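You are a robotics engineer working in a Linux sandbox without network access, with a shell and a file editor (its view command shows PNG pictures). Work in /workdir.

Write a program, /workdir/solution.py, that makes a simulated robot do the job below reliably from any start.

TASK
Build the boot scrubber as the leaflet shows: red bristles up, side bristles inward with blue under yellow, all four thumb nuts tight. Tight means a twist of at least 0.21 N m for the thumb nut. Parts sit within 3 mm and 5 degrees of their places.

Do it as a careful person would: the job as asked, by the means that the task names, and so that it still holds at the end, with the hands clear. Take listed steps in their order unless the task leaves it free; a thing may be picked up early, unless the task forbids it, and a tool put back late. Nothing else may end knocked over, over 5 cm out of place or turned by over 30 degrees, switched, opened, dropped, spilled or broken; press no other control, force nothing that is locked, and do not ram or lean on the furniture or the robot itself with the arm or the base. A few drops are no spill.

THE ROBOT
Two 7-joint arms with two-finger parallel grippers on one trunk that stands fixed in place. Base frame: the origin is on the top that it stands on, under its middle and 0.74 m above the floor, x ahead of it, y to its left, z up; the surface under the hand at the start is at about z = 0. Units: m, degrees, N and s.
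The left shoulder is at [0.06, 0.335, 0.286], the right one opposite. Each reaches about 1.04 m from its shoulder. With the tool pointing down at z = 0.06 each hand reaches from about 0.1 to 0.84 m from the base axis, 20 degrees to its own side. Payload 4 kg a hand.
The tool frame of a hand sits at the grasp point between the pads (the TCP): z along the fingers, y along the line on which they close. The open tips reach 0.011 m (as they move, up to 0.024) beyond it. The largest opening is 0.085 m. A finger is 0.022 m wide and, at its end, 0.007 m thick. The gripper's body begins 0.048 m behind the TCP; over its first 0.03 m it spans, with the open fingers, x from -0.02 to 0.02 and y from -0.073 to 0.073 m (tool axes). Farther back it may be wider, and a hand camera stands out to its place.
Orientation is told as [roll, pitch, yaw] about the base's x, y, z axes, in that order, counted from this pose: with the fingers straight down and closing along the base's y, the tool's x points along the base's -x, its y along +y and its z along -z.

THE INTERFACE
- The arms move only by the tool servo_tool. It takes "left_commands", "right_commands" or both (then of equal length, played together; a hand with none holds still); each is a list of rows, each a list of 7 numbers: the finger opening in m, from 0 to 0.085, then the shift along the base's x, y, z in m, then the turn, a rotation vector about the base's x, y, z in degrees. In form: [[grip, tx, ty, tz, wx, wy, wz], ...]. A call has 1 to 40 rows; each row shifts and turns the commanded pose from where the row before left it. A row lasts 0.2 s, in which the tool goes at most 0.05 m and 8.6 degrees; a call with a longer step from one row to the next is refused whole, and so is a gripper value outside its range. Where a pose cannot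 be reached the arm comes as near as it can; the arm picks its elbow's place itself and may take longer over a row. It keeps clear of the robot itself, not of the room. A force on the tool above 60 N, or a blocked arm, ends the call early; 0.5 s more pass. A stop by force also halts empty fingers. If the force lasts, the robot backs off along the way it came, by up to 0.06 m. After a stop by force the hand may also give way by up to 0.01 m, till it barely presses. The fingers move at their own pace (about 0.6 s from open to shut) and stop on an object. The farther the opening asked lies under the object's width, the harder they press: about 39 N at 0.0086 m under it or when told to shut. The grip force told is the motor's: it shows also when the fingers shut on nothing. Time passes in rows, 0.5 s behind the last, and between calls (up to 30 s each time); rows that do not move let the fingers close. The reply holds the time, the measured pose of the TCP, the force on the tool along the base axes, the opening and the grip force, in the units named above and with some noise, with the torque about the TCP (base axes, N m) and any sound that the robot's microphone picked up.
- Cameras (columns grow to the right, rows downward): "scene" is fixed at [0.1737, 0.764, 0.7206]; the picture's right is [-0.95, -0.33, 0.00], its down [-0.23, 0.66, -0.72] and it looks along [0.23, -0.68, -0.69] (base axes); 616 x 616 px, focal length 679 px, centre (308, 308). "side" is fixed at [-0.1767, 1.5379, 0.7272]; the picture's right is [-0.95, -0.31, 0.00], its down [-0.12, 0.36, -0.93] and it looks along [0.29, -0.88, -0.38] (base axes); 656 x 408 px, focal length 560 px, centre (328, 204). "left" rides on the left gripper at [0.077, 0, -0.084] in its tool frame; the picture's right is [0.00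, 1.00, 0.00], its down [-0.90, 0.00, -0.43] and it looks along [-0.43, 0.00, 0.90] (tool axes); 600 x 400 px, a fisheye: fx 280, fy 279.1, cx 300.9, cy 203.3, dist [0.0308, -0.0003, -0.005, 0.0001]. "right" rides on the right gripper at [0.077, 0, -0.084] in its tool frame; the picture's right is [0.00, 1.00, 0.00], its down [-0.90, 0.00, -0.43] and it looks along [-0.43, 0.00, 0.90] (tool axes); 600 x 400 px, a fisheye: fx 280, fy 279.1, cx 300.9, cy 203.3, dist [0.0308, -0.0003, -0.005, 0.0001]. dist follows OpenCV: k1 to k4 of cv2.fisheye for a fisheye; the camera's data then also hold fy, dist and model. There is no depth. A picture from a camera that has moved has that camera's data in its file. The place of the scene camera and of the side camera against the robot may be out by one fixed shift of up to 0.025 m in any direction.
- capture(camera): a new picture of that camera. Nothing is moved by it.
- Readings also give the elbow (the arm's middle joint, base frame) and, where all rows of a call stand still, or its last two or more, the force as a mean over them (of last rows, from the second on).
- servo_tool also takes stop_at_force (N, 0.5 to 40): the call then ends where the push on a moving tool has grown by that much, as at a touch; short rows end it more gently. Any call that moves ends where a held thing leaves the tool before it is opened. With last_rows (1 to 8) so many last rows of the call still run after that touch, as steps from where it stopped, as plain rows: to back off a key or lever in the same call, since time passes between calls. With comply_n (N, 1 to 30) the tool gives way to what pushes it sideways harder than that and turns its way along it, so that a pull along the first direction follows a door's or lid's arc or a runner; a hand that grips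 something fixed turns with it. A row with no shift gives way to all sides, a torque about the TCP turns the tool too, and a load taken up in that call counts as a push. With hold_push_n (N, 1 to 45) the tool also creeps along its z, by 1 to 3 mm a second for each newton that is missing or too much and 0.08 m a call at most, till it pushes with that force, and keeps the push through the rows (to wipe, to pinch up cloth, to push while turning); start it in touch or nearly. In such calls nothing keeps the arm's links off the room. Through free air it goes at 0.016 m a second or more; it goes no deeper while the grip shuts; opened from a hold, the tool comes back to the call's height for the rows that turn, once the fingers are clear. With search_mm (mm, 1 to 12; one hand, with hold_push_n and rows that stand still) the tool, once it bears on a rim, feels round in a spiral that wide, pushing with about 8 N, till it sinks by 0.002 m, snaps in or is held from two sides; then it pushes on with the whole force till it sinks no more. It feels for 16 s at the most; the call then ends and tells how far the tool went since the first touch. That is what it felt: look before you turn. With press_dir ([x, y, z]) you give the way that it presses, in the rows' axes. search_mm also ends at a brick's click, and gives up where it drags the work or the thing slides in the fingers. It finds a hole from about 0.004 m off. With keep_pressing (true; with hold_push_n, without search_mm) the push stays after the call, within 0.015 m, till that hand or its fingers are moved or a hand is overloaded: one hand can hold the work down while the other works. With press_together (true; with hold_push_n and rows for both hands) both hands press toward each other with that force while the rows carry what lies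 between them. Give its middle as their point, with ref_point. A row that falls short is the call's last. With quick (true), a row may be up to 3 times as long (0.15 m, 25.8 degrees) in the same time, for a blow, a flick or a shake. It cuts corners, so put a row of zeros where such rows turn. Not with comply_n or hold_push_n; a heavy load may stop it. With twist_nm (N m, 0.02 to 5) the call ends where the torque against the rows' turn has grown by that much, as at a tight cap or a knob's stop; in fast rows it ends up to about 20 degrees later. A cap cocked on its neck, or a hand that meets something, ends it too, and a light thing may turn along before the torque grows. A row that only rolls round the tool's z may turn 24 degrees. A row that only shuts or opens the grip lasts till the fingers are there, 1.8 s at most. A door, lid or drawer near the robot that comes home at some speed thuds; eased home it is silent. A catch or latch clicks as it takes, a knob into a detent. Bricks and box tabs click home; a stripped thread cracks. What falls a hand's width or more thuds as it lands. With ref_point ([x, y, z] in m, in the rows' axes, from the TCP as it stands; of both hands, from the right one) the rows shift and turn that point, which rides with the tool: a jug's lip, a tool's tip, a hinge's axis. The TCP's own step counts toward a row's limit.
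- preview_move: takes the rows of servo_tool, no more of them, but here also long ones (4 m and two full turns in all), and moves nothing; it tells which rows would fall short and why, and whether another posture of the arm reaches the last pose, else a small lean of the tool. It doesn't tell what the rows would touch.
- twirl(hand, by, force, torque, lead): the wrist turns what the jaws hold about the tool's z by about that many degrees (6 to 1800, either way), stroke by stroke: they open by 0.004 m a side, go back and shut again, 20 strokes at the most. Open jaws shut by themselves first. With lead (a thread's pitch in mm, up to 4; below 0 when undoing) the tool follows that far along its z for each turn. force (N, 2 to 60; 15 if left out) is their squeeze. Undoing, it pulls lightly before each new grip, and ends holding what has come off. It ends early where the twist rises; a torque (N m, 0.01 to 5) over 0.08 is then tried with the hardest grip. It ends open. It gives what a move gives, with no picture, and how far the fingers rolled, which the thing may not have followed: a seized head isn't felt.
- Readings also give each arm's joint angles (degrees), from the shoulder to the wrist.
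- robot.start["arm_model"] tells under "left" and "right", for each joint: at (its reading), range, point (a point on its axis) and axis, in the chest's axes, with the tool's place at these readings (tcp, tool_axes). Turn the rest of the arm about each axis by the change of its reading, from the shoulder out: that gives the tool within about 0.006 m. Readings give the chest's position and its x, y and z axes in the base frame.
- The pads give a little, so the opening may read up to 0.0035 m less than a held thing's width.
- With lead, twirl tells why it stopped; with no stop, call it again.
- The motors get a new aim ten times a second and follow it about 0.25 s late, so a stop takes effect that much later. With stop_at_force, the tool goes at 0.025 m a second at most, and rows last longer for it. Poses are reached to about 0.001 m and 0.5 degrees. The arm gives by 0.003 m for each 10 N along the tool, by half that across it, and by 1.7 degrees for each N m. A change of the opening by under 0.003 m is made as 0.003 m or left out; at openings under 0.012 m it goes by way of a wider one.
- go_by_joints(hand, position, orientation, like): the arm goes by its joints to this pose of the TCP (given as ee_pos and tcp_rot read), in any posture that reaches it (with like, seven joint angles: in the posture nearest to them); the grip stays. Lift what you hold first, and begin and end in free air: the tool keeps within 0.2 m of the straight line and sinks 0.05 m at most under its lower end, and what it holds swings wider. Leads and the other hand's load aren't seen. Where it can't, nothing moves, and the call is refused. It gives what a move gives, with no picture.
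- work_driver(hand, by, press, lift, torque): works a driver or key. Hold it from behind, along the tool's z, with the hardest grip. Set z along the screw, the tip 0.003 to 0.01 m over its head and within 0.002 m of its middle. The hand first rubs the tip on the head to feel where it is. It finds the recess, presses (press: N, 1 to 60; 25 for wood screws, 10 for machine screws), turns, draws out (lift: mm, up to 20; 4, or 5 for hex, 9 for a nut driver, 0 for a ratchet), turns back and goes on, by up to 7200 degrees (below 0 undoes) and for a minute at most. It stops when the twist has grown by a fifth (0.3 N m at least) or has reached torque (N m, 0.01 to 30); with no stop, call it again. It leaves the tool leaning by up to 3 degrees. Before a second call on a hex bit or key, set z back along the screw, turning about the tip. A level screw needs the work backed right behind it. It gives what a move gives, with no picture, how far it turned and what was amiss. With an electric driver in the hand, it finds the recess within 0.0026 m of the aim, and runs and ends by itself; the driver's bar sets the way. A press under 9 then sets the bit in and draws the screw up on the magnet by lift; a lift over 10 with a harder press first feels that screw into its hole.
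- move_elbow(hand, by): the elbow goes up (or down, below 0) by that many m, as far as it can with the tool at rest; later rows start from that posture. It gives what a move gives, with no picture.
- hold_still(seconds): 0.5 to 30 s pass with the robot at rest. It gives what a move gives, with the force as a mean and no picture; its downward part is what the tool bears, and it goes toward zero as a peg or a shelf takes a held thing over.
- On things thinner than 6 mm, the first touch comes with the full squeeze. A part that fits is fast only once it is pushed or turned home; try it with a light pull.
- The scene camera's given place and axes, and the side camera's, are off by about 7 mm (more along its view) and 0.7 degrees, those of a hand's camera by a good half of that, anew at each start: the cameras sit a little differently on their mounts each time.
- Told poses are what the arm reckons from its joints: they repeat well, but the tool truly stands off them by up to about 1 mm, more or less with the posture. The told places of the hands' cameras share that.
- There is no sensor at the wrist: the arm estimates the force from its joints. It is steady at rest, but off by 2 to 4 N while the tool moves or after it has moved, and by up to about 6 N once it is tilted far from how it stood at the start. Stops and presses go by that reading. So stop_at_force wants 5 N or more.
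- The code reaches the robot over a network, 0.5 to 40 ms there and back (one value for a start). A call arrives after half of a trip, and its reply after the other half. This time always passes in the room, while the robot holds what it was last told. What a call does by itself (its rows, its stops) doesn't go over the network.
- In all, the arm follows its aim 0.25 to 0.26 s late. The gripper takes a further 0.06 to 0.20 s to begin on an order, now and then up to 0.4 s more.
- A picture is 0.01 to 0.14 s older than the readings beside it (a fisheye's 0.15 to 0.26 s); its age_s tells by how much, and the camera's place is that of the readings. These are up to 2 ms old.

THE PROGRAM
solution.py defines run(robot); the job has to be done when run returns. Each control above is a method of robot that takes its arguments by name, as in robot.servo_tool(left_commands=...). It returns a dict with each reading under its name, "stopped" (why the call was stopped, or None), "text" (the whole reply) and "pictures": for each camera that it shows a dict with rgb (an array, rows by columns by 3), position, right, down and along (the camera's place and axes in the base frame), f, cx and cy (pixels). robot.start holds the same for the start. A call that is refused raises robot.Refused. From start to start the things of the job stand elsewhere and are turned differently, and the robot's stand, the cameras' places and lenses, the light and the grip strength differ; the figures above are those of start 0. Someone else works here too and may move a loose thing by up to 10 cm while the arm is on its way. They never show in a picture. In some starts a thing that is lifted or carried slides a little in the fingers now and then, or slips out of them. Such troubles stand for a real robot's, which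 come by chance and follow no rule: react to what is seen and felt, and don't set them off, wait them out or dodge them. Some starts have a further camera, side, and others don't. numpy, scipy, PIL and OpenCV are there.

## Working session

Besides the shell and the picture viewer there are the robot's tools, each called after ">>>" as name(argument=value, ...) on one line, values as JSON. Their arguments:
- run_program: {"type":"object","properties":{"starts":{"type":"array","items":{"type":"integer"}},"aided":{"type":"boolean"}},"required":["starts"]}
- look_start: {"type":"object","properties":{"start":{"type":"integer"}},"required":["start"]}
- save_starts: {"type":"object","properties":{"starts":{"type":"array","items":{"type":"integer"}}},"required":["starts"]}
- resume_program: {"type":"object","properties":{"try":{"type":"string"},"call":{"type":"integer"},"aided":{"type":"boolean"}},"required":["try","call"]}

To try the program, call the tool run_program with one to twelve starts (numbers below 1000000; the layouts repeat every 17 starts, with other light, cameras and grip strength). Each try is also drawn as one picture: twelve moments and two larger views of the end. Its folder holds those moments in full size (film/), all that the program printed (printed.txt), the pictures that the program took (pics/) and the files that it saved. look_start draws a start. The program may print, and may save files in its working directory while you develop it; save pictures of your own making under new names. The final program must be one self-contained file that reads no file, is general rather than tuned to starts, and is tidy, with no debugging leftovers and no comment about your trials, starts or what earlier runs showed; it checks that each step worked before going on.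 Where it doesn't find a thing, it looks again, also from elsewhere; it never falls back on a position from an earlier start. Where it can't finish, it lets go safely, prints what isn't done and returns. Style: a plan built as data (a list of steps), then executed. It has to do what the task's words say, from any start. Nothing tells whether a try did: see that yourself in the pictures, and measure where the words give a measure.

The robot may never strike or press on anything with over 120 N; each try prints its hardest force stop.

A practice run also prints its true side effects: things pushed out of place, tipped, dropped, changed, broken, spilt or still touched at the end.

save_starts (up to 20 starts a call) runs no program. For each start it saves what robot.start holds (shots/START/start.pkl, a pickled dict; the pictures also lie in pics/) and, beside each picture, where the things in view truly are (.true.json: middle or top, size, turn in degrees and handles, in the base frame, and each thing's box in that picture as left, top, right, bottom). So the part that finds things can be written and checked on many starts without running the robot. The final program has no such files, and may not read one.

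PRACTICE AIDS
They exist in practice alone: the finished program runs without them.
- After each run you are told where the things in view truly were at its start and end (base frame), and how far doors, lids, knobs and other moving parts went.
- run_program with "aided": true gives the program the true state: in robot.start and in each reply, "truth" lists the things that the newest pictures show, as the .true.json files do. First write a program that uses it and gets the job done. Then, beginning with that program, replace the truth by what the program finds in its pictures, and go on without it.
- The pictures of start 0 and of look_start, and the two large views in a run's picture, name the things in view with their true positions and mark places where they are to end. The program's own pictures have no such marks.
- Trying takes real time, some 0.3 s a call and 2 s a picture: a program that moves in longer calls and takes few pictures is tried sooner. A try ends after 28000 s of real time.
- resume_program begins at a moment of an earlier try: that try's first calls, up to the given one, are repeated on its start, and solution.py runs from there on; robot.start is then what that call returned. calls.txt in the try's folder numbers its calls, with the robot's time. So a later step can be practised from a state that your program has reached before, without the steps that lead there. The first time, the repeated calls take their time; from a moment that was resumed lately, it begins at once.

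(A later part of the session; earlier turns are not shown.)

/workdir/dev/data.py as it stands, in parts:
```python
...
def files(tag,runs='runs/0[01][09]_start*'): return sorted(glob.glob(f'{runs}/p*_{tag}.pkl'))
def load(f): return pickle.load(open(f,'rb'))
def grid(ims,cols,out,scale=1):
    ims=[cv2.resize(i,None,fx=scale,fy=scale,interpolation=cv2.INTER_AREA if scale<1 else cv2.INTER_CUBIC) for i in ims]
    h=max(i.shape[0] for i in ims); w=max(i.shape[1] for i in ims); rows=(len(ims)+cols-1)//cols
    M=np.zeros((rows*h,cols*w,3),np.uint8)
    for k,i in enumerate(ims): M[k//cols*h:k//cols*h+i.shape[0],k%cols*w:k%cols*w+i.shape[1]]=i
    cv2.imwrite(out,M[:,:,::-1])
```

```bash
cd /workdir; cat src/c_vision.py src/d_arm.py
```

```text
# --------------------------------------------------------------------------------------- seeing

CAMERA = shift(77, 0, -84.5) @ spin(y=-25.46) @ spin(z=90)  # a hand's camera in its tool's frame
GRID_STEP = 4.0
TABLE = np.stack(np.meshgrid(np.arange(40, 720, GRID_STEP), np.arange(-580, 640, GRID_STEP), [0.0],
                             indexing="ij"), -1)[:, :, 0]

# How far a pose may be from its first guess: along x, y and z, and turned about them.
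ON_TABLE = (50, 50, 0.5, 0.2, 0.2, 30)
ANY_WAY = (50, 50, 15, 15, 15, 30)
IN_FINGERS = (6, 0.5, 6, 0.4, 1.5, 0.4)


def ramp(values, start, end):
    return np.clip((values - start) / (end - start), 0, 1)


def sample(image, pixels):
    pixels = pixels.astype(np.float32)
    return cv2.remap(image, pixels[..., 0], pixels[..., 1], cv2.INTER_LINEAR)


class View:
    """A picture of a hand's fisheye camera."""

    def __init__(self, picture, arm):
        self.lens, self.arm = picture, arm
        self.tool, self.fingers = arm.pose, finger_solids(arm.width) + HAND_BODY[:1]
        self.image = cv2.GaussianBlur(picture["rgb"].astype(np.float32), (0, 0), 0.6)

    @property
    def camera(self):
        return self.tool @ CAMERA @ self.arm.mount

    def project(self, points):
        x, y, z = np.moveaxis(transform(inverse(self.camera), points), -1, 0)
        radius = np.hypot(x, y) + 1e-9
        theta = np.minimum(np.arctan2(radius, z), 1.5)
        scale = theta * np.polyval([*self.lens["dist"][::-1], 1], theta ** 2) / radius
        return np.stack([self.lens["cx"] + self.lens["f"] * scale * x,
                         self.lens["cy"] + self.lens["fy"] * scale * y], -1)

    def sees(self, points, others=()):
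        """Which points are in the picture, and hidden neither by the fingers nor by other things."""
        height, width = self.image.shape[:2]
        offset = self.project(points) - (width / 2, height / 2)
        seen = (np.abs(offset[:, 1]) < height / 2 - 5) & (np.hypot(*offset.T) < width / 2 - 6)
        for pose, solids in [(self.tool, self.fingers)] + [(t.pose, t.kind.solids) for t in others]:
            back = inverse(pose)
            eye, local = transform(back, self.camera[:3, 3]), transform(back, points[seen])
            seen[seen] = ~np.any([solid.hides(eye, local, 1.0) for solid in solids], axis=0)
        return seen

    @cached_property
    def colours(self):
        """For each colour a map from 0 to 1, judged against the wood of the table."""
        logs = np.log(cv2.GaussianBlur(self.image, (0, 0), 0.7) + 6)
        spots = TABLE[::3, ::3].reshape(-1, 3)
        wood = sample(logs, self.project(spots[self.sees(spots)])[None])[0]
        wood = wood[np.abs(wood[:, 0] - wood[:, 2] - 0.35) < 0.25]
        wood = np.median(wood[wood[:, 1] >= np.median(wood[:, 1])], axis=0)
        red, green, blue = np.moveaxis(logs - wood, -1, 0)
        a, b, light = red - green, blue - green, np.maximum(np.maximum(red, green), blue)
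        grey = ramp(b - a, 0.04, 0.14) * ramp(b, 0.5, 0.35) * ramp(a, -0.3, -0.18) * ramp(a, 0.25, 0.1)
        return {"red": ramp(a, 0.25, 0.55),
                "yellow": ramp(b, -0.25, -0.55) * ramp(a, 0.45, 0.3),
                "blue": ramp(b, 0.3, 0.5) * ramp(a, -0.1, -0.25),
                "green": ramp(a - 0.5 * b, -0.08, -0.22) * ramp(b, 0.2, 0.1),
                "dark": grey * ramp(light, -0.3, -0.55),
                "steel": grey * ramp(light, -1.4, -1.0),
                "white": grey * ramp(light, -0.45, -0.2)}


def edge_points(thing, view, others, by_colour):
    """The thing's edges that the view shows: points, tangents, outward directions (base frame)."""
    kind, eye = thing.kind, transform(inverse(thing.pose), view.camera[:3, 3])
    rows = []
    for solid in kind.solids[:kind.coloured] if by_colour else [s for s in kind.solids if s.sharp]:
        edges = solid.edges(eye)
        ends = edges[:, :3] + 0.4 * edges[:, 6:9]
        if by_colour:
            ends, edges = (ends + 2 * (ends - eye))[edges[:, 9] > 0], edges[edges[:, 9] > 0]
        hidden = [other.hides(eye, ends, -0.3 if other.sharp else 1.0)
                  for other in kind.solids if other is not solid]
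        rows.append(edges[~np.any(hidden + [np.zeros(len(edges))], axis=0)])
    for hollow in () if by_colour else kind.hollows:
        edges = hollow.mouth(eye)
        rows.append(edges[~np.any([s.hides(eye, edges[:, :3], -0.3) for s in kind.solids], axis=0)])
    rows = np.vstack(rows)
    points = transform(thing.pose, rows[:, :3])
    seen = view.sees(points, others)
    turned = thing.pose[:3, :3].T
    return points[seen], rows[seen, 3:6] @ turned, rows[seen, 6:9] @ turned, seen.mean()


@dataclass
class Edges:
    """Where a view shows the edges of a thing, against where they were expected."""
    points: np.ndarray   # in the base frame
    slopes: np.ndarray   # pixels outward for each mm that a point moves
    offsets: np.ndarray  # pixels outward
    expected: int        # how many were looked for
    share: float         # how much of the thing's edges is in sight

    def jacobian(self, frame):
        """The change of the offsets with a shift and a turn of the points in this frame."""
        points, slopes = transform(inverse(frame), self.points), self.slopes @ frame[:3, :3]
        return np.c_[slopes, np.radians(np.cross(points, slopes))]


def find_edges(thing, view, others, span, by_colour):
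    points, tangents, outs, share = edge_points(thing, view, others, by_colour)
    if len(points) < 3:
        return Edges(np.zeros((0, 3)), np.zeros((0, 3)), np.zeros(0), len(points), 0.0)
    pixels = view.project(points)
    along = unit(view.project(points + 0.1 * tangents) - pixels)
    outward = view.project(points + 0.1 * outs) - pixels
    outward -= along * (outward * along).sum(1)[:, None]
    stride = 1.0 if by_colour else 0.5
    steps = np.arange(-span - 2 * stride, span + 2.1 * stride, stride)
    lines = pixels[:, None] + steps[:, None] * unit(outward)[:, None]
    image = view.colours[thing.kind.colour] if by_colour else view.image
    profile = sum(sample(image, lines + k * along[:, None]) for k in (-1, 0, 1)) / 3
    change = profile[:, :-2] - profile[:, 2:]
    strength = change / 0.15 if by_colour else np.linalg.norm(change, axis=2) / 4
    before, peak, after = strength[:, :-2], strength[:, 1:-1], strength[:, 2:]
    steps = steps[2:-2]
    merit = peak * (peak >= before) * (peak > after) * np.exp(-0.5 * (steps / (0.6 * span)) ** 2)
    best = np.arange(len(points)), merit.argmax(1)
    bend = np.minimum(before[best] - 2 * peak[best] + after[best], -1e-6)
    offsets = steps[best[1]] + stride * np.clip(0.5 * (before[best] - after[best]) / bend, -1, 1)
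    found = (merit[best] > 0) & (peak[best] > 1)
    slopes = outs * 10 * np.linalg.norm(outward, axis=1)[:, None]
    return Edges(points[found], slopes[found], offsets[found], len(points), share)


def robust_step(jacobian, offsets, strayed, spread, span):
    """The change that best explains the offsets, outliers aside, and keeps near the first guess."""
    scale, prior = max(0.4, span / 4), np.diag(1 / np.square(np.array(spread, float)))
    step = np.zeros(len(spread))
    for _ in range(5):
        weights = 0.25 / scale ** 2 / (1 + ((offsets - jacobian @ step) / scale) ** 2)
        weighted = jacobian.T * weights
        step = np.linalg.solve(weighted @ jacobian + prior, weighted @ offsets - prior @ strayed)
    return step


def as_vector(pose):
    return np.r_[pose[:3, 3], rotation_vector(pose)]


def as_pose(vector):
    return shift(*vector[:3]) @ spin(*vector[3:])


def fit(thing, views, spread, others=(), by_colour=(12, 7, 4), by_edges=(3, 2, 2), axes=spin()):
    """The thing, moved till its edges lie on those in the pictures.  The spread is along the axes;
    by_colour and by_edges tell for each round how many pixels to either side an edge is looked for."""
    frame = axes.copy()
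    frame[:3, 3] = transform(thing.pose, thing.kind.solids[0].middle)
    found, change = Thing(thing.kind, thing.pose), np.eye(4)
    for span, coarse in [(s, True) for s in by_colour] + [(s, False) for s in by_edges]:
        edges = [find_edges(found, view, others, span, coarse) for view in views]
        jacobian = np.vstack([e.jacobian(frame @ change) for e in edges])
        offsets = np.concatenate([e.offsets for e in edges])
        step = robust_step(jacobian, offsets, as_vector(change), spread, span)
        change = change @ as_pose(step)
        found.pose = frame @ change @ inverse(frame) @ thing.pose
    found.match = np.sum(np.abs(offsets - jacobian @ step) < 1.0) / max(10, sum(e.expected for e in edges))
    found.in_sight = max(e.share for e in edges)
    return found


def calibrate(arm, base, views):
    """Fits the base and the seat of the arm's camera together to views from several sides."""
    found = Thing(base.kind, base.pose)
    spread = ON_TABLE + (4, 4, 7, 0.5, 0.5, 0.5)
    for span, coarse in [(12, True), (7, True), (4, True), (4, False), (3, False), (2, False), (2, False)]:
        edges = [find_edges(found, view, (), span, coarse) for view in views]
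        jacobian = np.vstack([np.c_[e.jacobian(found.pose), -e.jacobian(view.camera)]
                              for e, view in zip(edges, views)])
        strayed = np.r_[as_vector(inverse(base.pose) @ found.pose), as_vector(arm.mount)]
        step = robust_step(jacobian, np.concatenate([e.offsets for e in edges]), strayed, spread, span)
        found.pose, arm.mount = found.pose @ as_pose(step[:6]), arm.mount @ as_pose(step[6:])
    return fit(found, views, ON_TABLE, by_colour=(), by_edges=(2,))


@lru_cache(maxsize=None)
def stencil(kind, rest, yaw):
    """The weights that single out the thing's colour in a top view, when it lies that way."""
    pose = spin(z=yaw) @ kind.lying(kind.rests[rest])
    size = int(np.abs(kind.surface).max() * 1.45 / GRID_STEP) + 5
    shape = np.zeros((2 * size + 1, 2 * size + 1), np.uint8)
    for number, solid in enumerate(kind.solids):
        points = transform(pose, solid.surface)
        cells = points[points[:, 2] < 60, 1::-1] / GRID_STEP + size
        if len(cells):
            hull = cv2.convexHull(np.round(16 * cells).astype(np.int32))
            cv2.fillConvexPoly(shape, hull, int(number < kind.coloured), shift=4)
    ring = cv2.dilate(shape, np.ones((7, 7))) - shape
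    return (shape / shape.sum() - 0.6 * ring / ring.sum()).astype(np.float32)


def guesses(kind, rest, view):
    """Poses at which the view shows the thing's colour in about its shape."""
    lying = kind.lying(kind.rests[rest])
    places = TABLE + 0.7 * min(40, transform(lying, kind.solids[0].surface)[:, 2].max() + 6) * UP
    top = sample(view.colours[kind.colour], view.project(places))
    top[top > 0] *= view.sees(places[top > 0])
    turns = np.arange(0, 360 // len(kind.twins), 10)
    for yaws in np.array_split(turns, max(1, len(turns) // 18)):
        scores = np.array([cv2.filter2D(top, -1, stencil(kind, rest, yaw), borderType=cv2.BORDER_CONSTANT)
                           for yaw in yaws])
        best = scores.max(0)
        peaks = np.argwhere((best > 0.25) & (best >= cv2.dilate(best, np.ones((9, 9)))))
        for row, column in sorted(peaks, key=lambda peak: -best[tuple(peak)])[:8]:
            yield shift(*TABLE[row, column]) @ spin(z=yaws[scores[:, row, column].argmax()]) @ lying


def colour_share(thing, view, others=()):
    """How much of what the view shows of the thing has its colour."""
    points = transform(thing.pose, np.vstack(
        [(s.surface - s.middle) * 0.8 + s.middle for s in thing.kind.solids[:thing.kind.coloured]]))
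    points = points[::1 + len(points) // 300]
    points = points[view.sees(points, others)]
    return sample(view.colours[thing.kind.colour], view.project(points)[None]).mean() if len(points) else 0


# ----------------------------------------------------------------------------------------- arms

WRIST_BEHIND_TOOL = 309.5
ROWS_PER_CALL = 40


class Arm:
    """One arm, with its gripper and its camera."""

    def __init__(self, robot, name):
        self.robot, self.name = robot, name
        self.side = 1 if name == "left" else -1
        self.shoulder = np.array([60.0, 335.0 * self.side, 286.0])
        self.reading = robot.start
        self.grip = min(85.0, self.width)  # the opening that is asked for
        self.mount = np.eye(4)             # how the camera truly sits, against what is told

    def read(self, key):
        return np.array(self.reading[f"{self.name}_{key}"], float)

    @property
    def pose(self):
        turned = np.eye(4)
        turned[:3, :3] = Rotation.from_euler("xyz", self.read("tcp_rot"), degrees=True).as_matrix()
        return shift(*1000 * self.read("ee_pos")) @ turned @ DOWN

    @property
    def width(self):
        return 1000 * float(self.read("grip_width"))

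    def wrist(self, tool):
        """From the shoulder to the wrist."""
        return tool[:3, 3] - WRIST_BEHIND_TOOL * tool[:3, 2] - self.shoulder

    def azimuth(self, tool):
        x, y, _ = self.wrist(tool)
        return np.degrees(np.arctan2(y, x))

    def swing(self, tool):
        """The tool's yaw against the arm's plane; the last joint has its stop at 0 and 360."""
        return (yaw_of(tool) - self.azimuth(tool)) % 360

    def strain(self, tool):
        """Zero where the arm takes this pose with ease, about one where it hardly can."""
        span = np.linalg.norm(self.wrist(tool))
        return max(0, (290 - span) / 25, (span - 660) / 50, (abs(self.swing(tool) - 180) - 125) / 30)

    def sweep(self, start, end):
        """Poses on a straight line, the tool turning the way round that the last joint allows."""
        joint = 180 - self.side * self.read("joint angles")[6]
        expected = self.swing(end) - joint + wrap(self.azimuth(end) - self.azimuth(start))
        turn = expected + wrap(yaw_of(end) - yaw_of(start) - expected)
        lean = rotation_vector(inverse(start) @ spin(z=-turn) @ end)
        count = int(max(distance(start, end) / 44, (abs(turn) + np.linalg.norm(lean)) / 8)) + 1
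        poses = []
        for part in np.arange(1, count + 1) / count:
            pose = spin(z=part * turn) @ start @ spin(*part * lean)
            pose[:3, 3] = (1 - part) * start[:3, 3] + part * end[:3, 3]
            poses.append(pose)
        return poses

    def rows(self, poses, step=45.0, turn=8.2):
        rows = []
        for a, b in zip([self.pose] + poses, poses):
            move, roll = b[:3, 3] - a[:3, 3], rotation_vector(b @ inverse(a))
            count = int(max(np.linalg.norm(move) / step, np.linalg.norm(roll) / turn)) + 1
            rows += [[self.grip / 1000, *(move / count / 1000).tolist(), *(roll / count).tolist()]] * count
        return rows

    def still(self, count):
        return [[self.grip / 1000] + [0.0] * 6] * count

    def play(self, rows, **options):
        """Runs the rows; returns why they were stopped, or None."""
        for first in range(0, len(rows), ROWS_PER_CALL):
            batch = {f"{self.name}_commands": rows[first:first + ROWS_PER_CALL]}
            self.reading = self.robot.servo_tool(**batch, **options)
            if self.reading["stopped"]:
                return self.reading["stopped"]
        return None

    def reaches(self, poses):
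        rows = self.rows(poses, step=400, turn=90)
        rows = rows if len(rows) <= ROWS_PER_CALL else self.rows(poses[::-3][::-1], step=400, turn=90)
        reply = self.robot.preview_move(**{f"{self.name}_commands": rows})
        return not any("fall short" in key for key in reply)

    def move(self, poses, step=45.0, rest=0):
        """Goes through the poses in free air."""
        stopped = self.play(self.rows(poses, step) + self.still(rest))
        if stopped or distance(self.pose, poses[-1]) > 6 or angle(self.pose, poses[-1]) > 4:
            raise Trouble(f"the {self.name} arm didn't get to its goal ({stopped or 'fell short'})")

    def feel(self, goal, force=10.0):
        """Goes slowly to the goal; returns whether it met something on the way."""
        return bool(self.play(self.rows([goal], step=4.5), stop_at_force=force))

    def settle(self, goal):
        """Takes out what is left between the tool and a goal close by."""
        for _ in range(3):
            if distance(self.pose, goal) < 0.3 and angle(self.pose, goal) < 0.2:
                return
            self.move([goal], step=10, rest=1)

        self.grip = float(np.clip(opening, 0, 85))
        self.play(self.still(2))

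    def look(self):
        self.play(self.still(1))
        return View(self.robot.capture(camera=self.name)["pictures"][self.name], self)
```

```bash
cd /workdir; cat src/g_gather.py src/x_elbow.py; cat dev/v.py dev/data.py dev/det.py dev/detsum.py; ls src dev runs
```

```text
# ---- data gathering with the truth (development only)
import sys, pickle, time
class View:
    def __init__(s, picture, arm): s.picture = picture
KINDS = {'red bottom brush': RED, 'mud bar': BAR, 'blue side brush': BLUE, 'yellow side brush': YELLOW, 'clamp rail': RAIL, 'thumb nut': NUT, 'boot scrubber base': BASE, 'leaflet': LEAFLET}
def from_truth(t):
    k = KINDS[t['name']]; c = np.array(t['centre'])*1000
    P = shift(c[0], c[1], t['foot_top_z'][0]*1000) @ spin(z=t['yaw'])
    if k in (BLUE, YELLOW): P = P @ spin(z=-90) @ shift(y=-12)
    if k in (RAIL, BASE): P = P @ spin(z=90)
    if k is LEAFLET: P = P @ spin(z=90) @ shift(x=-82) @ LEAFLET_SLOPE
    th = Thing(k, P); th.t = t
    return th
def grips(kind):
    for x, flip, tilt in itertools.product(kind.grip_x, (0, 180), (0, -8, 8, -15, 15, -22, 22)):
        tip = shift(x, kind.grip_y, kind.tip_z + 11*abs(np.sin(np.radians(tilt))))
        yield abs(x)/12 + abs(tilt)/5, tip @ spin(z=flip) @ spin(y=tilt) @ DOWN @ shift(z=-tip_reach(kind.width))
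def run(robot):
    sys.stdout = open('log.txt', 'w', buffering=1)
    t0 = time.time()
    R, L = Arm(robot, 'right'), Arm(robot, 'left')
    W = {'things': [from_truth(t) for t in robot.start['truth']], 'n': 0}
    def update(tr):
        new = [from_truth(t) for t in tr]
        for k in KINDS.values():
            ns = [t for t in new if t.kind is k]; old = [t for t in W['things'] if t.kind is k]
            total = {RED: 3, BAR: 1, NUT: 4, BASE: 1, LEAFLET: 1}.get(k, 2)
            for n in sorted(ns, key=lambda n: min([distance(o.pose, n.pose) for o in old] + [999])):
                o = min(old, key=lambda o: distance(o.pose, n.pose)) if old else None
                if o is not None and (distance(o.pose, n.pose) < 30 or len([t for t in W['things'] if t.kind is k]) >= total):
                    if distance(o.pose, n.pose) > 4 and o is not W.get('held'): print('   MOVED', k.name, o.t['centre'], o.t['yaw'], '->', n.t['centre'], n.t['yaw'], n.t['tilt'])
                    o.pose, o.t = n.pose, n.t; old.remove(o)
                else: W['things'].append(n)
    def snap(arm, tag):
        arm.play(arm.still(1)); o = robot.capture(camera=arm.name); update(o['truth'])
        pickle.dump(dict(picture=o['pictures'][arm.name], truth=o['truth'], reading={k: v for k, v in arm.reading.items() if k not in ('pictures', 'truth', 'text')}, hand=arm.name, tag=tag), open(f"p{W['n']:03d}_{tag}.pkl", 'wb')); W['n'] += 1
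    def state(arm, tag):
        update(arm.reading.get('truth', []))
        h = W.get('held'); s = ''
        if h is not None:
            rel = inverse(arm.pose) @ np.r_[np.array(h.t['centre'])*1000, 1]; s = f"in hand {np.round(rel[:3],1)} dyaw {wrap(h.t['yaw']-yaw_of(arm.pose)):.0f} tilt {h.t['tilt']} z {h.t['foot_top_z']}"
        print(f"  {tag:7s} {int(time.time()-t0)} t={arm.reading['t']} {np.round(arm.pose[:3,3],1)} yaw {yaw_of(arm.pose):.0f} j7 {arm.read('joint angles')[6]:.0f} sw {arm.swing(arm.pose):.0f} el {arm.read('elbow')[2]} w {arm.width:.1f} F {arm.read('ft_force')} {s} {arm.reading['stopped'] or ''}")
    def travel(arm, goal, z=200):
        a = at_height(arm.pose, max(arm.pose[2, 3], z)); b = at_height(goal, max(goal[2, 3], z))
        arm.move([a] + arm.sweep(a, b) + [goal], rest=1)
    def park(arm):
        travel(arm, shift(300, 520*arm.side, 280) @ spin(z=180) @ DOWN)
    base = [t for t in W['things'] if t.kind is BASE]
    if not base:
        update(robot.capture(camera='scene')['truth']); base = [t for t in W['things'] if t.kind is BASE]
    base = base[0]
    def camera_pose(x, y, z, yaw, pitch=0):
        return shift(x, y, z) @ spin(z=yaw) @ spin(y=pitch) @ DOWN @ shift(-77, 0, 84)
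    for arm in (R, L):
        snap(arm, 'start')
        bx, by = base.pose[:2, 3]; s = arm.side
        for yaw, back, pitch in ((0, 20, 15), (90*s, 90, 0), (180, 90, 0), (-90*s, 90, 0)):
            try: travel(arm, camera_pose(bx - back*np.cos(np.radians(yaw)), by - back*np.sin(np.radians(yaw)), 300, yaw, pitch))
            except Trouble as e: print(e)
            state(arm, 'base'); snap(arm, 'base')
        for x, yaw in ((450, 90*s), (260, 90*s)):
            try: travel(arm, camera_pose(x, by + s*230, 300, yaw, 5))
            except Trouble as e: print(e)
            state(arm, 'side'); snap(arm, 'side')
        park(arm)
    plan = [(RED, shift(x, 0, POCKET_FLOOR) @ spin(z=90), TRAY_TOP) for x in BRUSH_POCKETS[::-1]] + [(BAR, shift(BAR_POCKET, 0, POCKET_FLOOR) @ spin(z=90), TRAY_TOP)]
    for k, z in ((BLUE, 48), (YELLOW, 80), (RAIL, 112)): plan += [(k, shift(0, -STUD_Y, z), STUD_TOP), (k, shift(0, STUD_Y, z) @ spin(z=180), STUD_TOP)]
    plan += [(NUT, shift(x, y, THREAD_START), STUD_TOP) for x, y in STUDS]
    done = []; last = None
    for kind, slot, entry in plan:
        for attempt in range(3):
            goal = base.pose @ slot
            cands = [t for t in W['things'] if t.kind is kind and t not in done]
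            if not cands: print('NONE', kind.name); break
            part = min(cands, key=lambda t: distance(t.pose, goal))
            print(kind.name, attempt, part.t['centre'], part.t['yaw'], part.t['tilt'], part.t['foot_top_z'])
            if 12 < part.t['tilt'] < 168: print('TUMBLED'); done.append(part); break
            if part.t['tilt'] > 90 and kind in (BLUE, YELLOW): print('   flipped')
            try:
                def choose(arm):
                    cloud = np.vstack([t.surface for t in W['things'] if t is not part] + [Thing(COLUMN, shift(60, y)).surface for y in (-335, 335)])
                    near = lambda P: cloud[np.linalg.norm(cloud[:, :2] - P[:2, 3], axis=1) < 190]
                    c1, c2 = near(part.pose), near(goal); out = []
                    for pen, G in grips(kind):
                        picks = []; places = []
                        for tw in (kind.twins if kind is NUT else (0,)):
                            P = part.pose @ spin(z=tw) @ G
                            for op in (kind.width + 24, kind.width + 16, kind.width + 10):
                                c = hand_clearance(P, op, c1); picks.append((10*arm.strain(P) + max(0, 12 - c)**2/8 + (kind.width + 24 - op)/5 + abs(arm.swing(P) - 180)/100, c, op, P))
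                        for tw in kind.twins:
                            P = goal @ spin(z=tw) @ G; c = hand_clearance(P, kind.width + 10, c2); places.append((10*arm.strain(P) + max(0, 12 - c)**2/8 + abs(arm.swing(P) - 180)/100, c, tw, P))
                        a = min(picks, key=lambda x: x[0]); b = min(places, key=lambda x: x[0]); out.append((pen + a[0] + b[0], pen, a, b, G))
                        if kind is NUT: break
                    o = min(out, key=lambda x: x[0]); print(f'   cost {o[0]:.1f} pen {o[1]:.1f} pick {o[2][0]:.1f} clr {o[2][1]:.1f} op {o[2][2]} place {o[3][0]:.1f} clr {o[3][1]:.1f}')
                    return o
                arm = R if part.pose[1, 3] < base.pose[1, 3] else L; o = choose(arm)
                if o[0] > 12 and kind not in (RED, BAR):
                    other = L if arm is R else R; o2 = choose(other)
                    if o2[0] + 3 < o[0]: arm, o = other, o2
                if last is not None and last is not arm: park(last)
                last = arm
                _, _, (_, _, op, P), (_, _, tw, Q), G = o; p0 = part.pose
                arm.grip = op; travel(arm, shift(z=85) @ P); state(arm, 'hover'); snap(arm, 'hover_' + kind.colour)
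                if distance(p0, part.pose) > 3: raise Trouble('moved')
                arm.move([shift(z=45) @ P]); hit = arm.feel(P); arm.play(arm.still(1)); state(arm, 'down'); snap(arm, 'down_' + kind.colour)
                if hit or distance(p0, part.pose) > 3: raise Trouble('moved/hit')
                arm.set_grip(0); W['held'] = part; state(arm, 'closed')
                arm.move([shift(z=30) @ arm.pose]); state(arm, 'lift')
                arm.move([at_height(arm.pose, 200)]); state(arm, 'high')
                goal = base.pose @ slot; Q = goal @ spin(z=tw) @ G
                pre = shift(z=entry + 8 - slot[2, 3]) @ Q
                travel(arm, shift(z=12) @ pre); state(arm, 'carried'); arm.move([pre], rest=1)
                snap(arm, 'held_' + kind.colour); state(arm, 'pre')
                c = np.array(part.t['centre'])*1000; want = transform(goal, np.array([0, kind.grip_y, 0.]))
                d = want - c; d[2] = entry + 8 - part.t['foot_top_z'][0]*1000; print('   off', np.round(d, 1))
                if np.linalg.norm(d) > 1.3:
                    pre = shift(*d) @ arm.pose; arm.move([pre], rest=1); snap(arm, 'held_' + kind.colour); state(arm, 'pre')
                Q = shift(z=slot[2, 3] - entry - 8) @ pre
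                hit = arm.feel(shift(z=-4) @ Q); state(arm, 'in'); print('   above seat', round(arm.pose[2, 3] - Q[2, 3], 1))
                snap(arm, 'seat_' + kind.colour)
                arm.set_grip(kind.width + 10); W['held'] = None
                arm.move([shift(z=60) @ arm.pose], rest=1); snap(arm, 'after_' + kind.colour); print('   ends', part.t['centre'], part.t['yaw'], part.t['tilt'], part.t['foot_top_z'])
                done.append(part); break
            except Trouble as e:
                print('   TROUBLE', e); state(arm, 'trouble')
                try:
                    arm.play(arm.still(5)); snap(arm, 'trouble_' + kind.colour); state(arm, 'trouble'); W['held'] = None
                    arm.set_grip(min(85, arm.width + 20)); arm.move([at_height(arm.pose, 220)], rest=1); snap(arm, 'trouble_' + kind.colour); update(robot.capture(camera='scene')['truth'])
                except Trouble as e: print('   TROUBLE2', e)
    for arm in (R, L): park(arm)
import sys, time
def run(robot):
    sys.stdout = open('log.txt', 'w', buffering=1)
    R = Arm(robot, 'right'); t0 = time.time()
    def st(tag):
        a = R; w = a.wrist(a.pose); ax = unit(w); e = 1000*a.read('elbow') - a.shoulder; c = e@ax; off = e - c*ax; up = unit(np.array([0,0,1.]) - ax[2]*ax)
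        phi = np.degrees(np.arctan2(np.cross(up, off)@ax, up@off)); drop = np.linalg.norm(off)*up[2] - off[2]
        print(tag, int(time.time()-t0), a.reading['t'], np.round(a.pose[:3,3],1), 'yaw %.0f sw %.0f phi %.0f drop %.0f' % (yaw_of(a.pose), a.swing(a.pose), phi, drop), a.read('joint angles'), a.reading['stopped'] or '')
    def go(x, y, z, yaw, tilt=0):
        g = shift(x, y, z) @ spin(z=yaw) @ spin(y=tilt) @ DOWN
        P = R.sweep(R.pose, g); print('   reaches', R.reaches(P))
        try: R.move(P, rest=1)
        except Trouble as e: print(e, R.reading['text'][-400:])
        st('go')
    def el(by):
        try: R.reading = robot.move_elbow(hand='right', by=by); st('elbow'); print('   ', R.reading['text'].split('chest axes')[1][55:300])
        except robot.Refused as e: print('refused', e)
    st('start')
    go(300, -520, 280, 180); go(395, -325, 200, 176); go(395, -325, 110, 176); el(0.3); go(395, -325, 200, 176); go(317, -50, 200, 174); el(0.3); go(300, -520, 280, 180); el(0.3)
    go(400, -272, 200, -176); go(252, -52, 200, -128); go(252, -52, 170, -128); el(0.3); el(-0.15); el(0.3); el(0.3)
    go(157, -60, 170, -110); go(157, -60, 170, 20); go(157, -60, 170, 110); go(157, -60, 170, 20); el(0.3)
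    go(200, 230, 200, 180); go(200, 230, 60, 180); go(200, 230, 200, 180); go(200, -200, 200, 180); el(0.3)
import glob,pickle,time,os,numpy as np,cv2
exec(''.join(open('/workdir/src/'+f).read() for f in ('a_geometry.py','b_shapes.py','c_vision.py','d_arm.py')))
from dev.data import *
np.set_printoptions(precision=2,suppress=True,linewidth=200)
KINDS = {'red bottom brush': RED, 'mud bar': BAR, 'blue side brush': BLUE, 'yellow side brush': YELLOW, 'clamp rail': RAIL, 'thumb nut': NUT, 'boot scrubber base': BASE, 'leaflet': LEAFLET}
def from_truth(t):
    k = KINDS[t['name']]; c = np.array(t['centre'])*1000
    P = shift(c[0], c[1], c[2]-{RED:19.6,BAR:22,BLUE:16,YELLOW:16,RAIL:6,NUT:8,BASE:71,LEAFLET:140}[k]) @ spin(z=t['yaw'])
    if abs(P[2,3])<1: P[2,3]=0
    if k in (BLUE, YELLOW): P = P @ spin(z=-90) @ shift(y=-11)
    if k in (RAIL, BASE): P = P @ spin(z=90)
    if k is LEAFLET: P = P @ spin(z=90) @ shift(x=-82) @ LEAFLET.rests[0]
    th = Thing(k, P); th.t = t
    return th
class FakeRobot:
    def __init__(s,r): s.start=r
class Run:
    def __init__(s,d):
        s.d=d; s.arms={}
    def view(s,f):
        d=load(f); h=d['hand']
        if h not in s.arms: s.arms[h]=Arm(FakeRobot(d['reading']),h)
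        a=s.arms[h]; a.reading=d['reading']; v=View(d['picture'],a); v.truth=[from_truth(t) for t in d['truth']]; v.f=f; v.tag=d['tag']; return v
    def views(s,tag): return [s.view(f) for f in files(tag,s.d)]
    def calib(s,verbose=False):
        V=s.views('base'); s.base={}
        for h in s.arms:
            vs=[v for v in V if v.arm.name==h]; b=[t for v in vs for t in v.truth if t.kind is BASE][0]
            f=calibrate(s.arms[h],b,vs); s.base[h]=f
            if verbose:
                per=np.array([as_vector(inverse(f.pose)@fit(f,[v],ON_TABLE,by_colour=()).pose)[[0,1,2,5]] for v in vs])
                print(s.d[-7:],h,'mount',as_vector(s.arms[h].mount),'base',as_vector(inverse(b.pose)@f.pose)[[0,1,2,5]],'m %.2f'%f.match,'per view',np.abs(per).max(0))
        return s
RUNS=[f'runs/009_start{s}' for s in (1,2)]+[f'runs/010_start{s}' for s in range(4,16)]
def draw(v,things,scale=3,coarse=False,others=(),crop=None):
    im=cv2.resize(v.lens['rgb'],None,fx=scale,fy=scale,interpolation=cv2.INTER_CUBIC).copy(); U=[]
    for t in things:
        P=edge_points(t,v,others,coarse)[0]; U.append(v.project(P))
        for u in U[-1]: cv2.circle(im,(int((u[0]+.5)*scale*16-8),int((u[1]+.5)*scale*16-8)),16,(255,0,255) if t.kind.colour!='red' else (0,255,255),-1,cv2.LINE_AA,4)
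    if crop:
        U=np.vstack(U); c=(U.min(0)+U.max(0))/2; x0=int(np.clip(c[0]-crop[0]/2,0,600-crop[0])); y0=int(np.clip(c[1]-crop[1]/2,0,400-crop[1])); im=im[y0*scale:(y0+crop[1])*scale,x0*scale:(x0+crop[0])*scale]
    return im
import glob,pickle,numpy as np,cv2
def files(tag,runs='runs/0[01][09]_start*'): return sorted(glob.glob(f'{runs}/p*_{tag}.pkl'))
def load(f): return pickle.load(open(f,'rb'))
def grid(ims,cols,out,scale=1):
    ims=[cv2.resize(i,None,fx=scale,fy=scale,interpolation=cv2.INTER_AREA if scale<1 else cv2.INTER_CUBIC) for i in ims]
    h=max(i.shape[0] for i in ims); w=max(i.shape[1] for i in ims); rows=(len(ims)+cols-1)//cols
    M=np.zeros((rows*h,cols*w,3),np.uint8)
    for k,i in enumerate(ims): M[k//cols*h:k//cols*h+i.shape[0],k%cols*w:k%cols*w+i.shape[1]]=i
    cv2.imwrite(out,M[:,:,::-1])
from dev.v import *
import sys
def err(f,t):
    d=np.linalg.norm((f.pose-t.pose)[:2,3]); a=0 if f.kind is NUT else min(abs(wrap(yaw_of(f.pose)-yaw_of(t.pose)+w)) for w in f.kind.twins); return d,a
rows=[]
for d in RUNS[int(sys.argv[1])::2]:
    r=Run(d).calib()
    for v in r.views('side')+r.views('hover_*')[::2]+r.views('base')[::4]:
        t0=time.time()
        for k in list(PARTS)+[LEAFLET]+([BASE] if v.tag=='base' else []):
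            T=[t for t in v.truth if t.kind is k]
            for g in guesses(k,0,v):
                f=fit(Thing(k,g),[v],ON_TABLE)
                e=min([err(f,t)+(t.pose[2,3],) for t in T]+[(999,0,0)])
                rows.append(dict(k=k.name,f=v.f,tag=v.tag,e=e[0],a=e[1],z=e[2],m=f.match,s=f.in_sight,c=colour_share(f,v),p=f.pose,hit=True))
            for t in T:
                if t.pose[2,3]<1: rows.append(dict(k=k.name,f=v.f,tag=v.tag,hit=False,p=t.pose,s=v.sees(t.surface[::5],[u for u in v.truth if u.kind is BASE and u is not t]).mean(),r=np.linalg.norm((t.pose-v.camera)[:2,3])/v.camera[2,3]))
    print(d,time.time()-t0,flush=True)
pickle.dump(rows,open(f'dev/det{sys.argv[1]}.pkl','wb'))
import pickle,numpy as np
rows=sum([pickle.load(open(f'dev/det{i}.pkl','rb')) for i in (0,1)],[])
for k in sorted({r['k'] for r in rows}):
    H=[r for r in rows if r['k']==k and r['hit']]; T=[r for r in rows if r['k']==k and not r['hit']]
    good=[r for r in H if r['e']<4 and r['a']<3 and r['s']>0.5]; bad=[r for r in H if (r['e']>8 or r['a']>8) and r['s']>0.5 and not (r['z']>3 and r['e']<60)]
    pc=lambda L,key,q:np.round(np.percentile([r[key] for r in L],q),2) if L else None
    vis=[t for t in T if t['s']>(0.85 if k!='leaflet' else 0.25) and t['r']<(1.0 if k!='leaflet' else 9)]
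    miss=[t for t in vis if not any(r['f']==t['f'] and np.linalg.norm((r['p']-t['p'])[:2,3])<5 and r['a']<4 for r in H)]
    print(k,'good',len(good),'m',pc(good,'m',[1,10,50]),'c',pc(good,'c',[1,10,50]),'e',pc(good,'e',[50,95]),'| bad',len(bad),'m',pc(bad,'m',[50,95,100]),'top',[(round(r['m'],2),round(float(r['c']),2),int(r['e'])) for r in sorted(bad,key=lambda r:-r['m']*min(r['c'],.7))[:5]],'| miss',len(miss),'/',len(vis),[m['f'][9:-4] for m in miss[:3]])
dev:
a.png
b.png
core0.py
data.py
det.py
det0.pkl
det1.pkl
detsum.py
dims.py
fb2.py
fitbase.py
gsum.py
lib0.py
m.py
v.py
vis0.py

runs:
002_start0
003_start0
004_start0
004_start3
005_start0
006_start0
007_start0
008_start0
009_start1
009_start2
010_start10
010_start11
010_start12
010_start13
010_start14
010_start15
010_start4
010_start5
010_start6
010_start7
010_start8
010_start9
011_start10

src:
a_geometry.py
b_shapes.py
c_vision.py
d_arm.py
g_gather.py
x_elbow.py
```

View /workdir/start0/pics/000_scene.png

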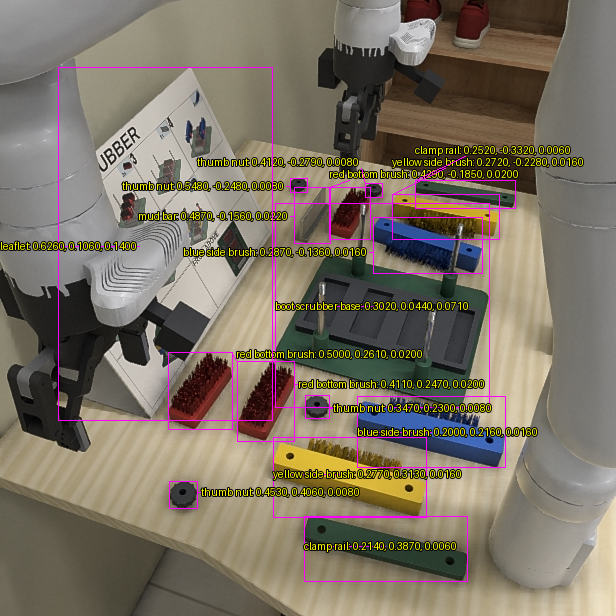

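```bash
cd /workdir; ls runs/010_start4 | head -100; ls shots | head -30; python3 -c "
from dev.data import *
grid([load(f)['picture']['rgb'] for f in files('base','runs/010_start4')[:4]+files('side','runs/010_start4')],3,'dev/a.png',0.8)"
```

```text
calls.txt
film
film.png
log.txt
p000_start.pkl
p001_base.pkl
p002_base.pkl
p003_base.pkl
p004_base.pkl
p005_side.pkl
p006_side.pkl
p007_start.pkl
p008_base.pkl
p009_base.pkl
p010_base.pkl
p011_base.pkl
p012_side.pkl
p013_side.pkl
p014_hover_red.pkl
p015_down_red.pkl
p016_held_red.pkl
p017_held_red.pkl
p018_seat_red.pkl
p019_after_red.pkl
p020_hover_red.pkl
p021_down_red.pkl
p022_held_red.pkl
p023_seat_red.pkl
p024_after_red.pkl
p025_hover_red.pkl
p026_down_red.pkl
p027_trouble_red.pkl
p028_trouble_red.pkl
p029_hover_red.pkl
p030_down_red.pkl
p031_held_red.pkl
p032_held_red.pkl
p033_seat_red.pkl
p034_after_red.pkl
p035_hover_steel.pkl
p036_down_steel.pkl
p037_held_steel.pkl
p038_seat_steel.pkl
p039_after_steel.pkl
p040_hover_blue.pkl
p041_down_blue.pkl
p042_held_blue.pkl
p043_held_blue.pkl
p044_seat_blue.pkl
p045_after_blue.pkl
p046_hover_blue.pkl
p047_down_blue.pkl
p048_held_blue.pkl
p049_seat_blue.pkl
p050_after_blue.pkl
p051_hover_yellow.pkl
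p052_down_yellow.pkl
p053_held_yellow.pkl
p054_held_yellow.pkl
p055_seat_yellow.pkl
p056_after_yellow.pkl
p057_hover_yellow.pkl
p058_down_yellow.pkl
p059_held_yellow.pkl
p060_held_yellow.pkl
p061_seat_yellow.pkl
p062_after_yellow.pkl
p063_hover_green.pkl
p064_down_green.pkl
p065_held_green.pkl
p066_seat_green.pkl
p067_after_green.pkl
p068_hover_green.pkl
p069_down_green.pkl
p070_held_green.pkl
p071_seat_green.pkl
p072_after_green.pkl
p073_hover_dark.pkl
p074_down_dark.pkl
p075_held_dark.pkl
p076_held_dark.pkl
p077_seat_dark.pkl
p078_after_dark.pkl
p079_hover_dark.pkl
p080_down_dark.pkl
p081_held_dark.pkl
p082_seat_dark.pkl
p083_after_dark.pkl
p084_hover_dark.pkl
p085_down_dark.pkl
p086_held_dark.pkl
p087_seat_dark.pkl
p088_after_dark.pkl
p089_hover_dark.pkl
p090_down_dark.pkl
p091_held_dark.pkl
p092_seat_dark.pkl
p093_after_dark.pkl
pics
printed.txt
0
1
10
11
12
13
14
15
16
2
3
4
5
6
7
8
9
```

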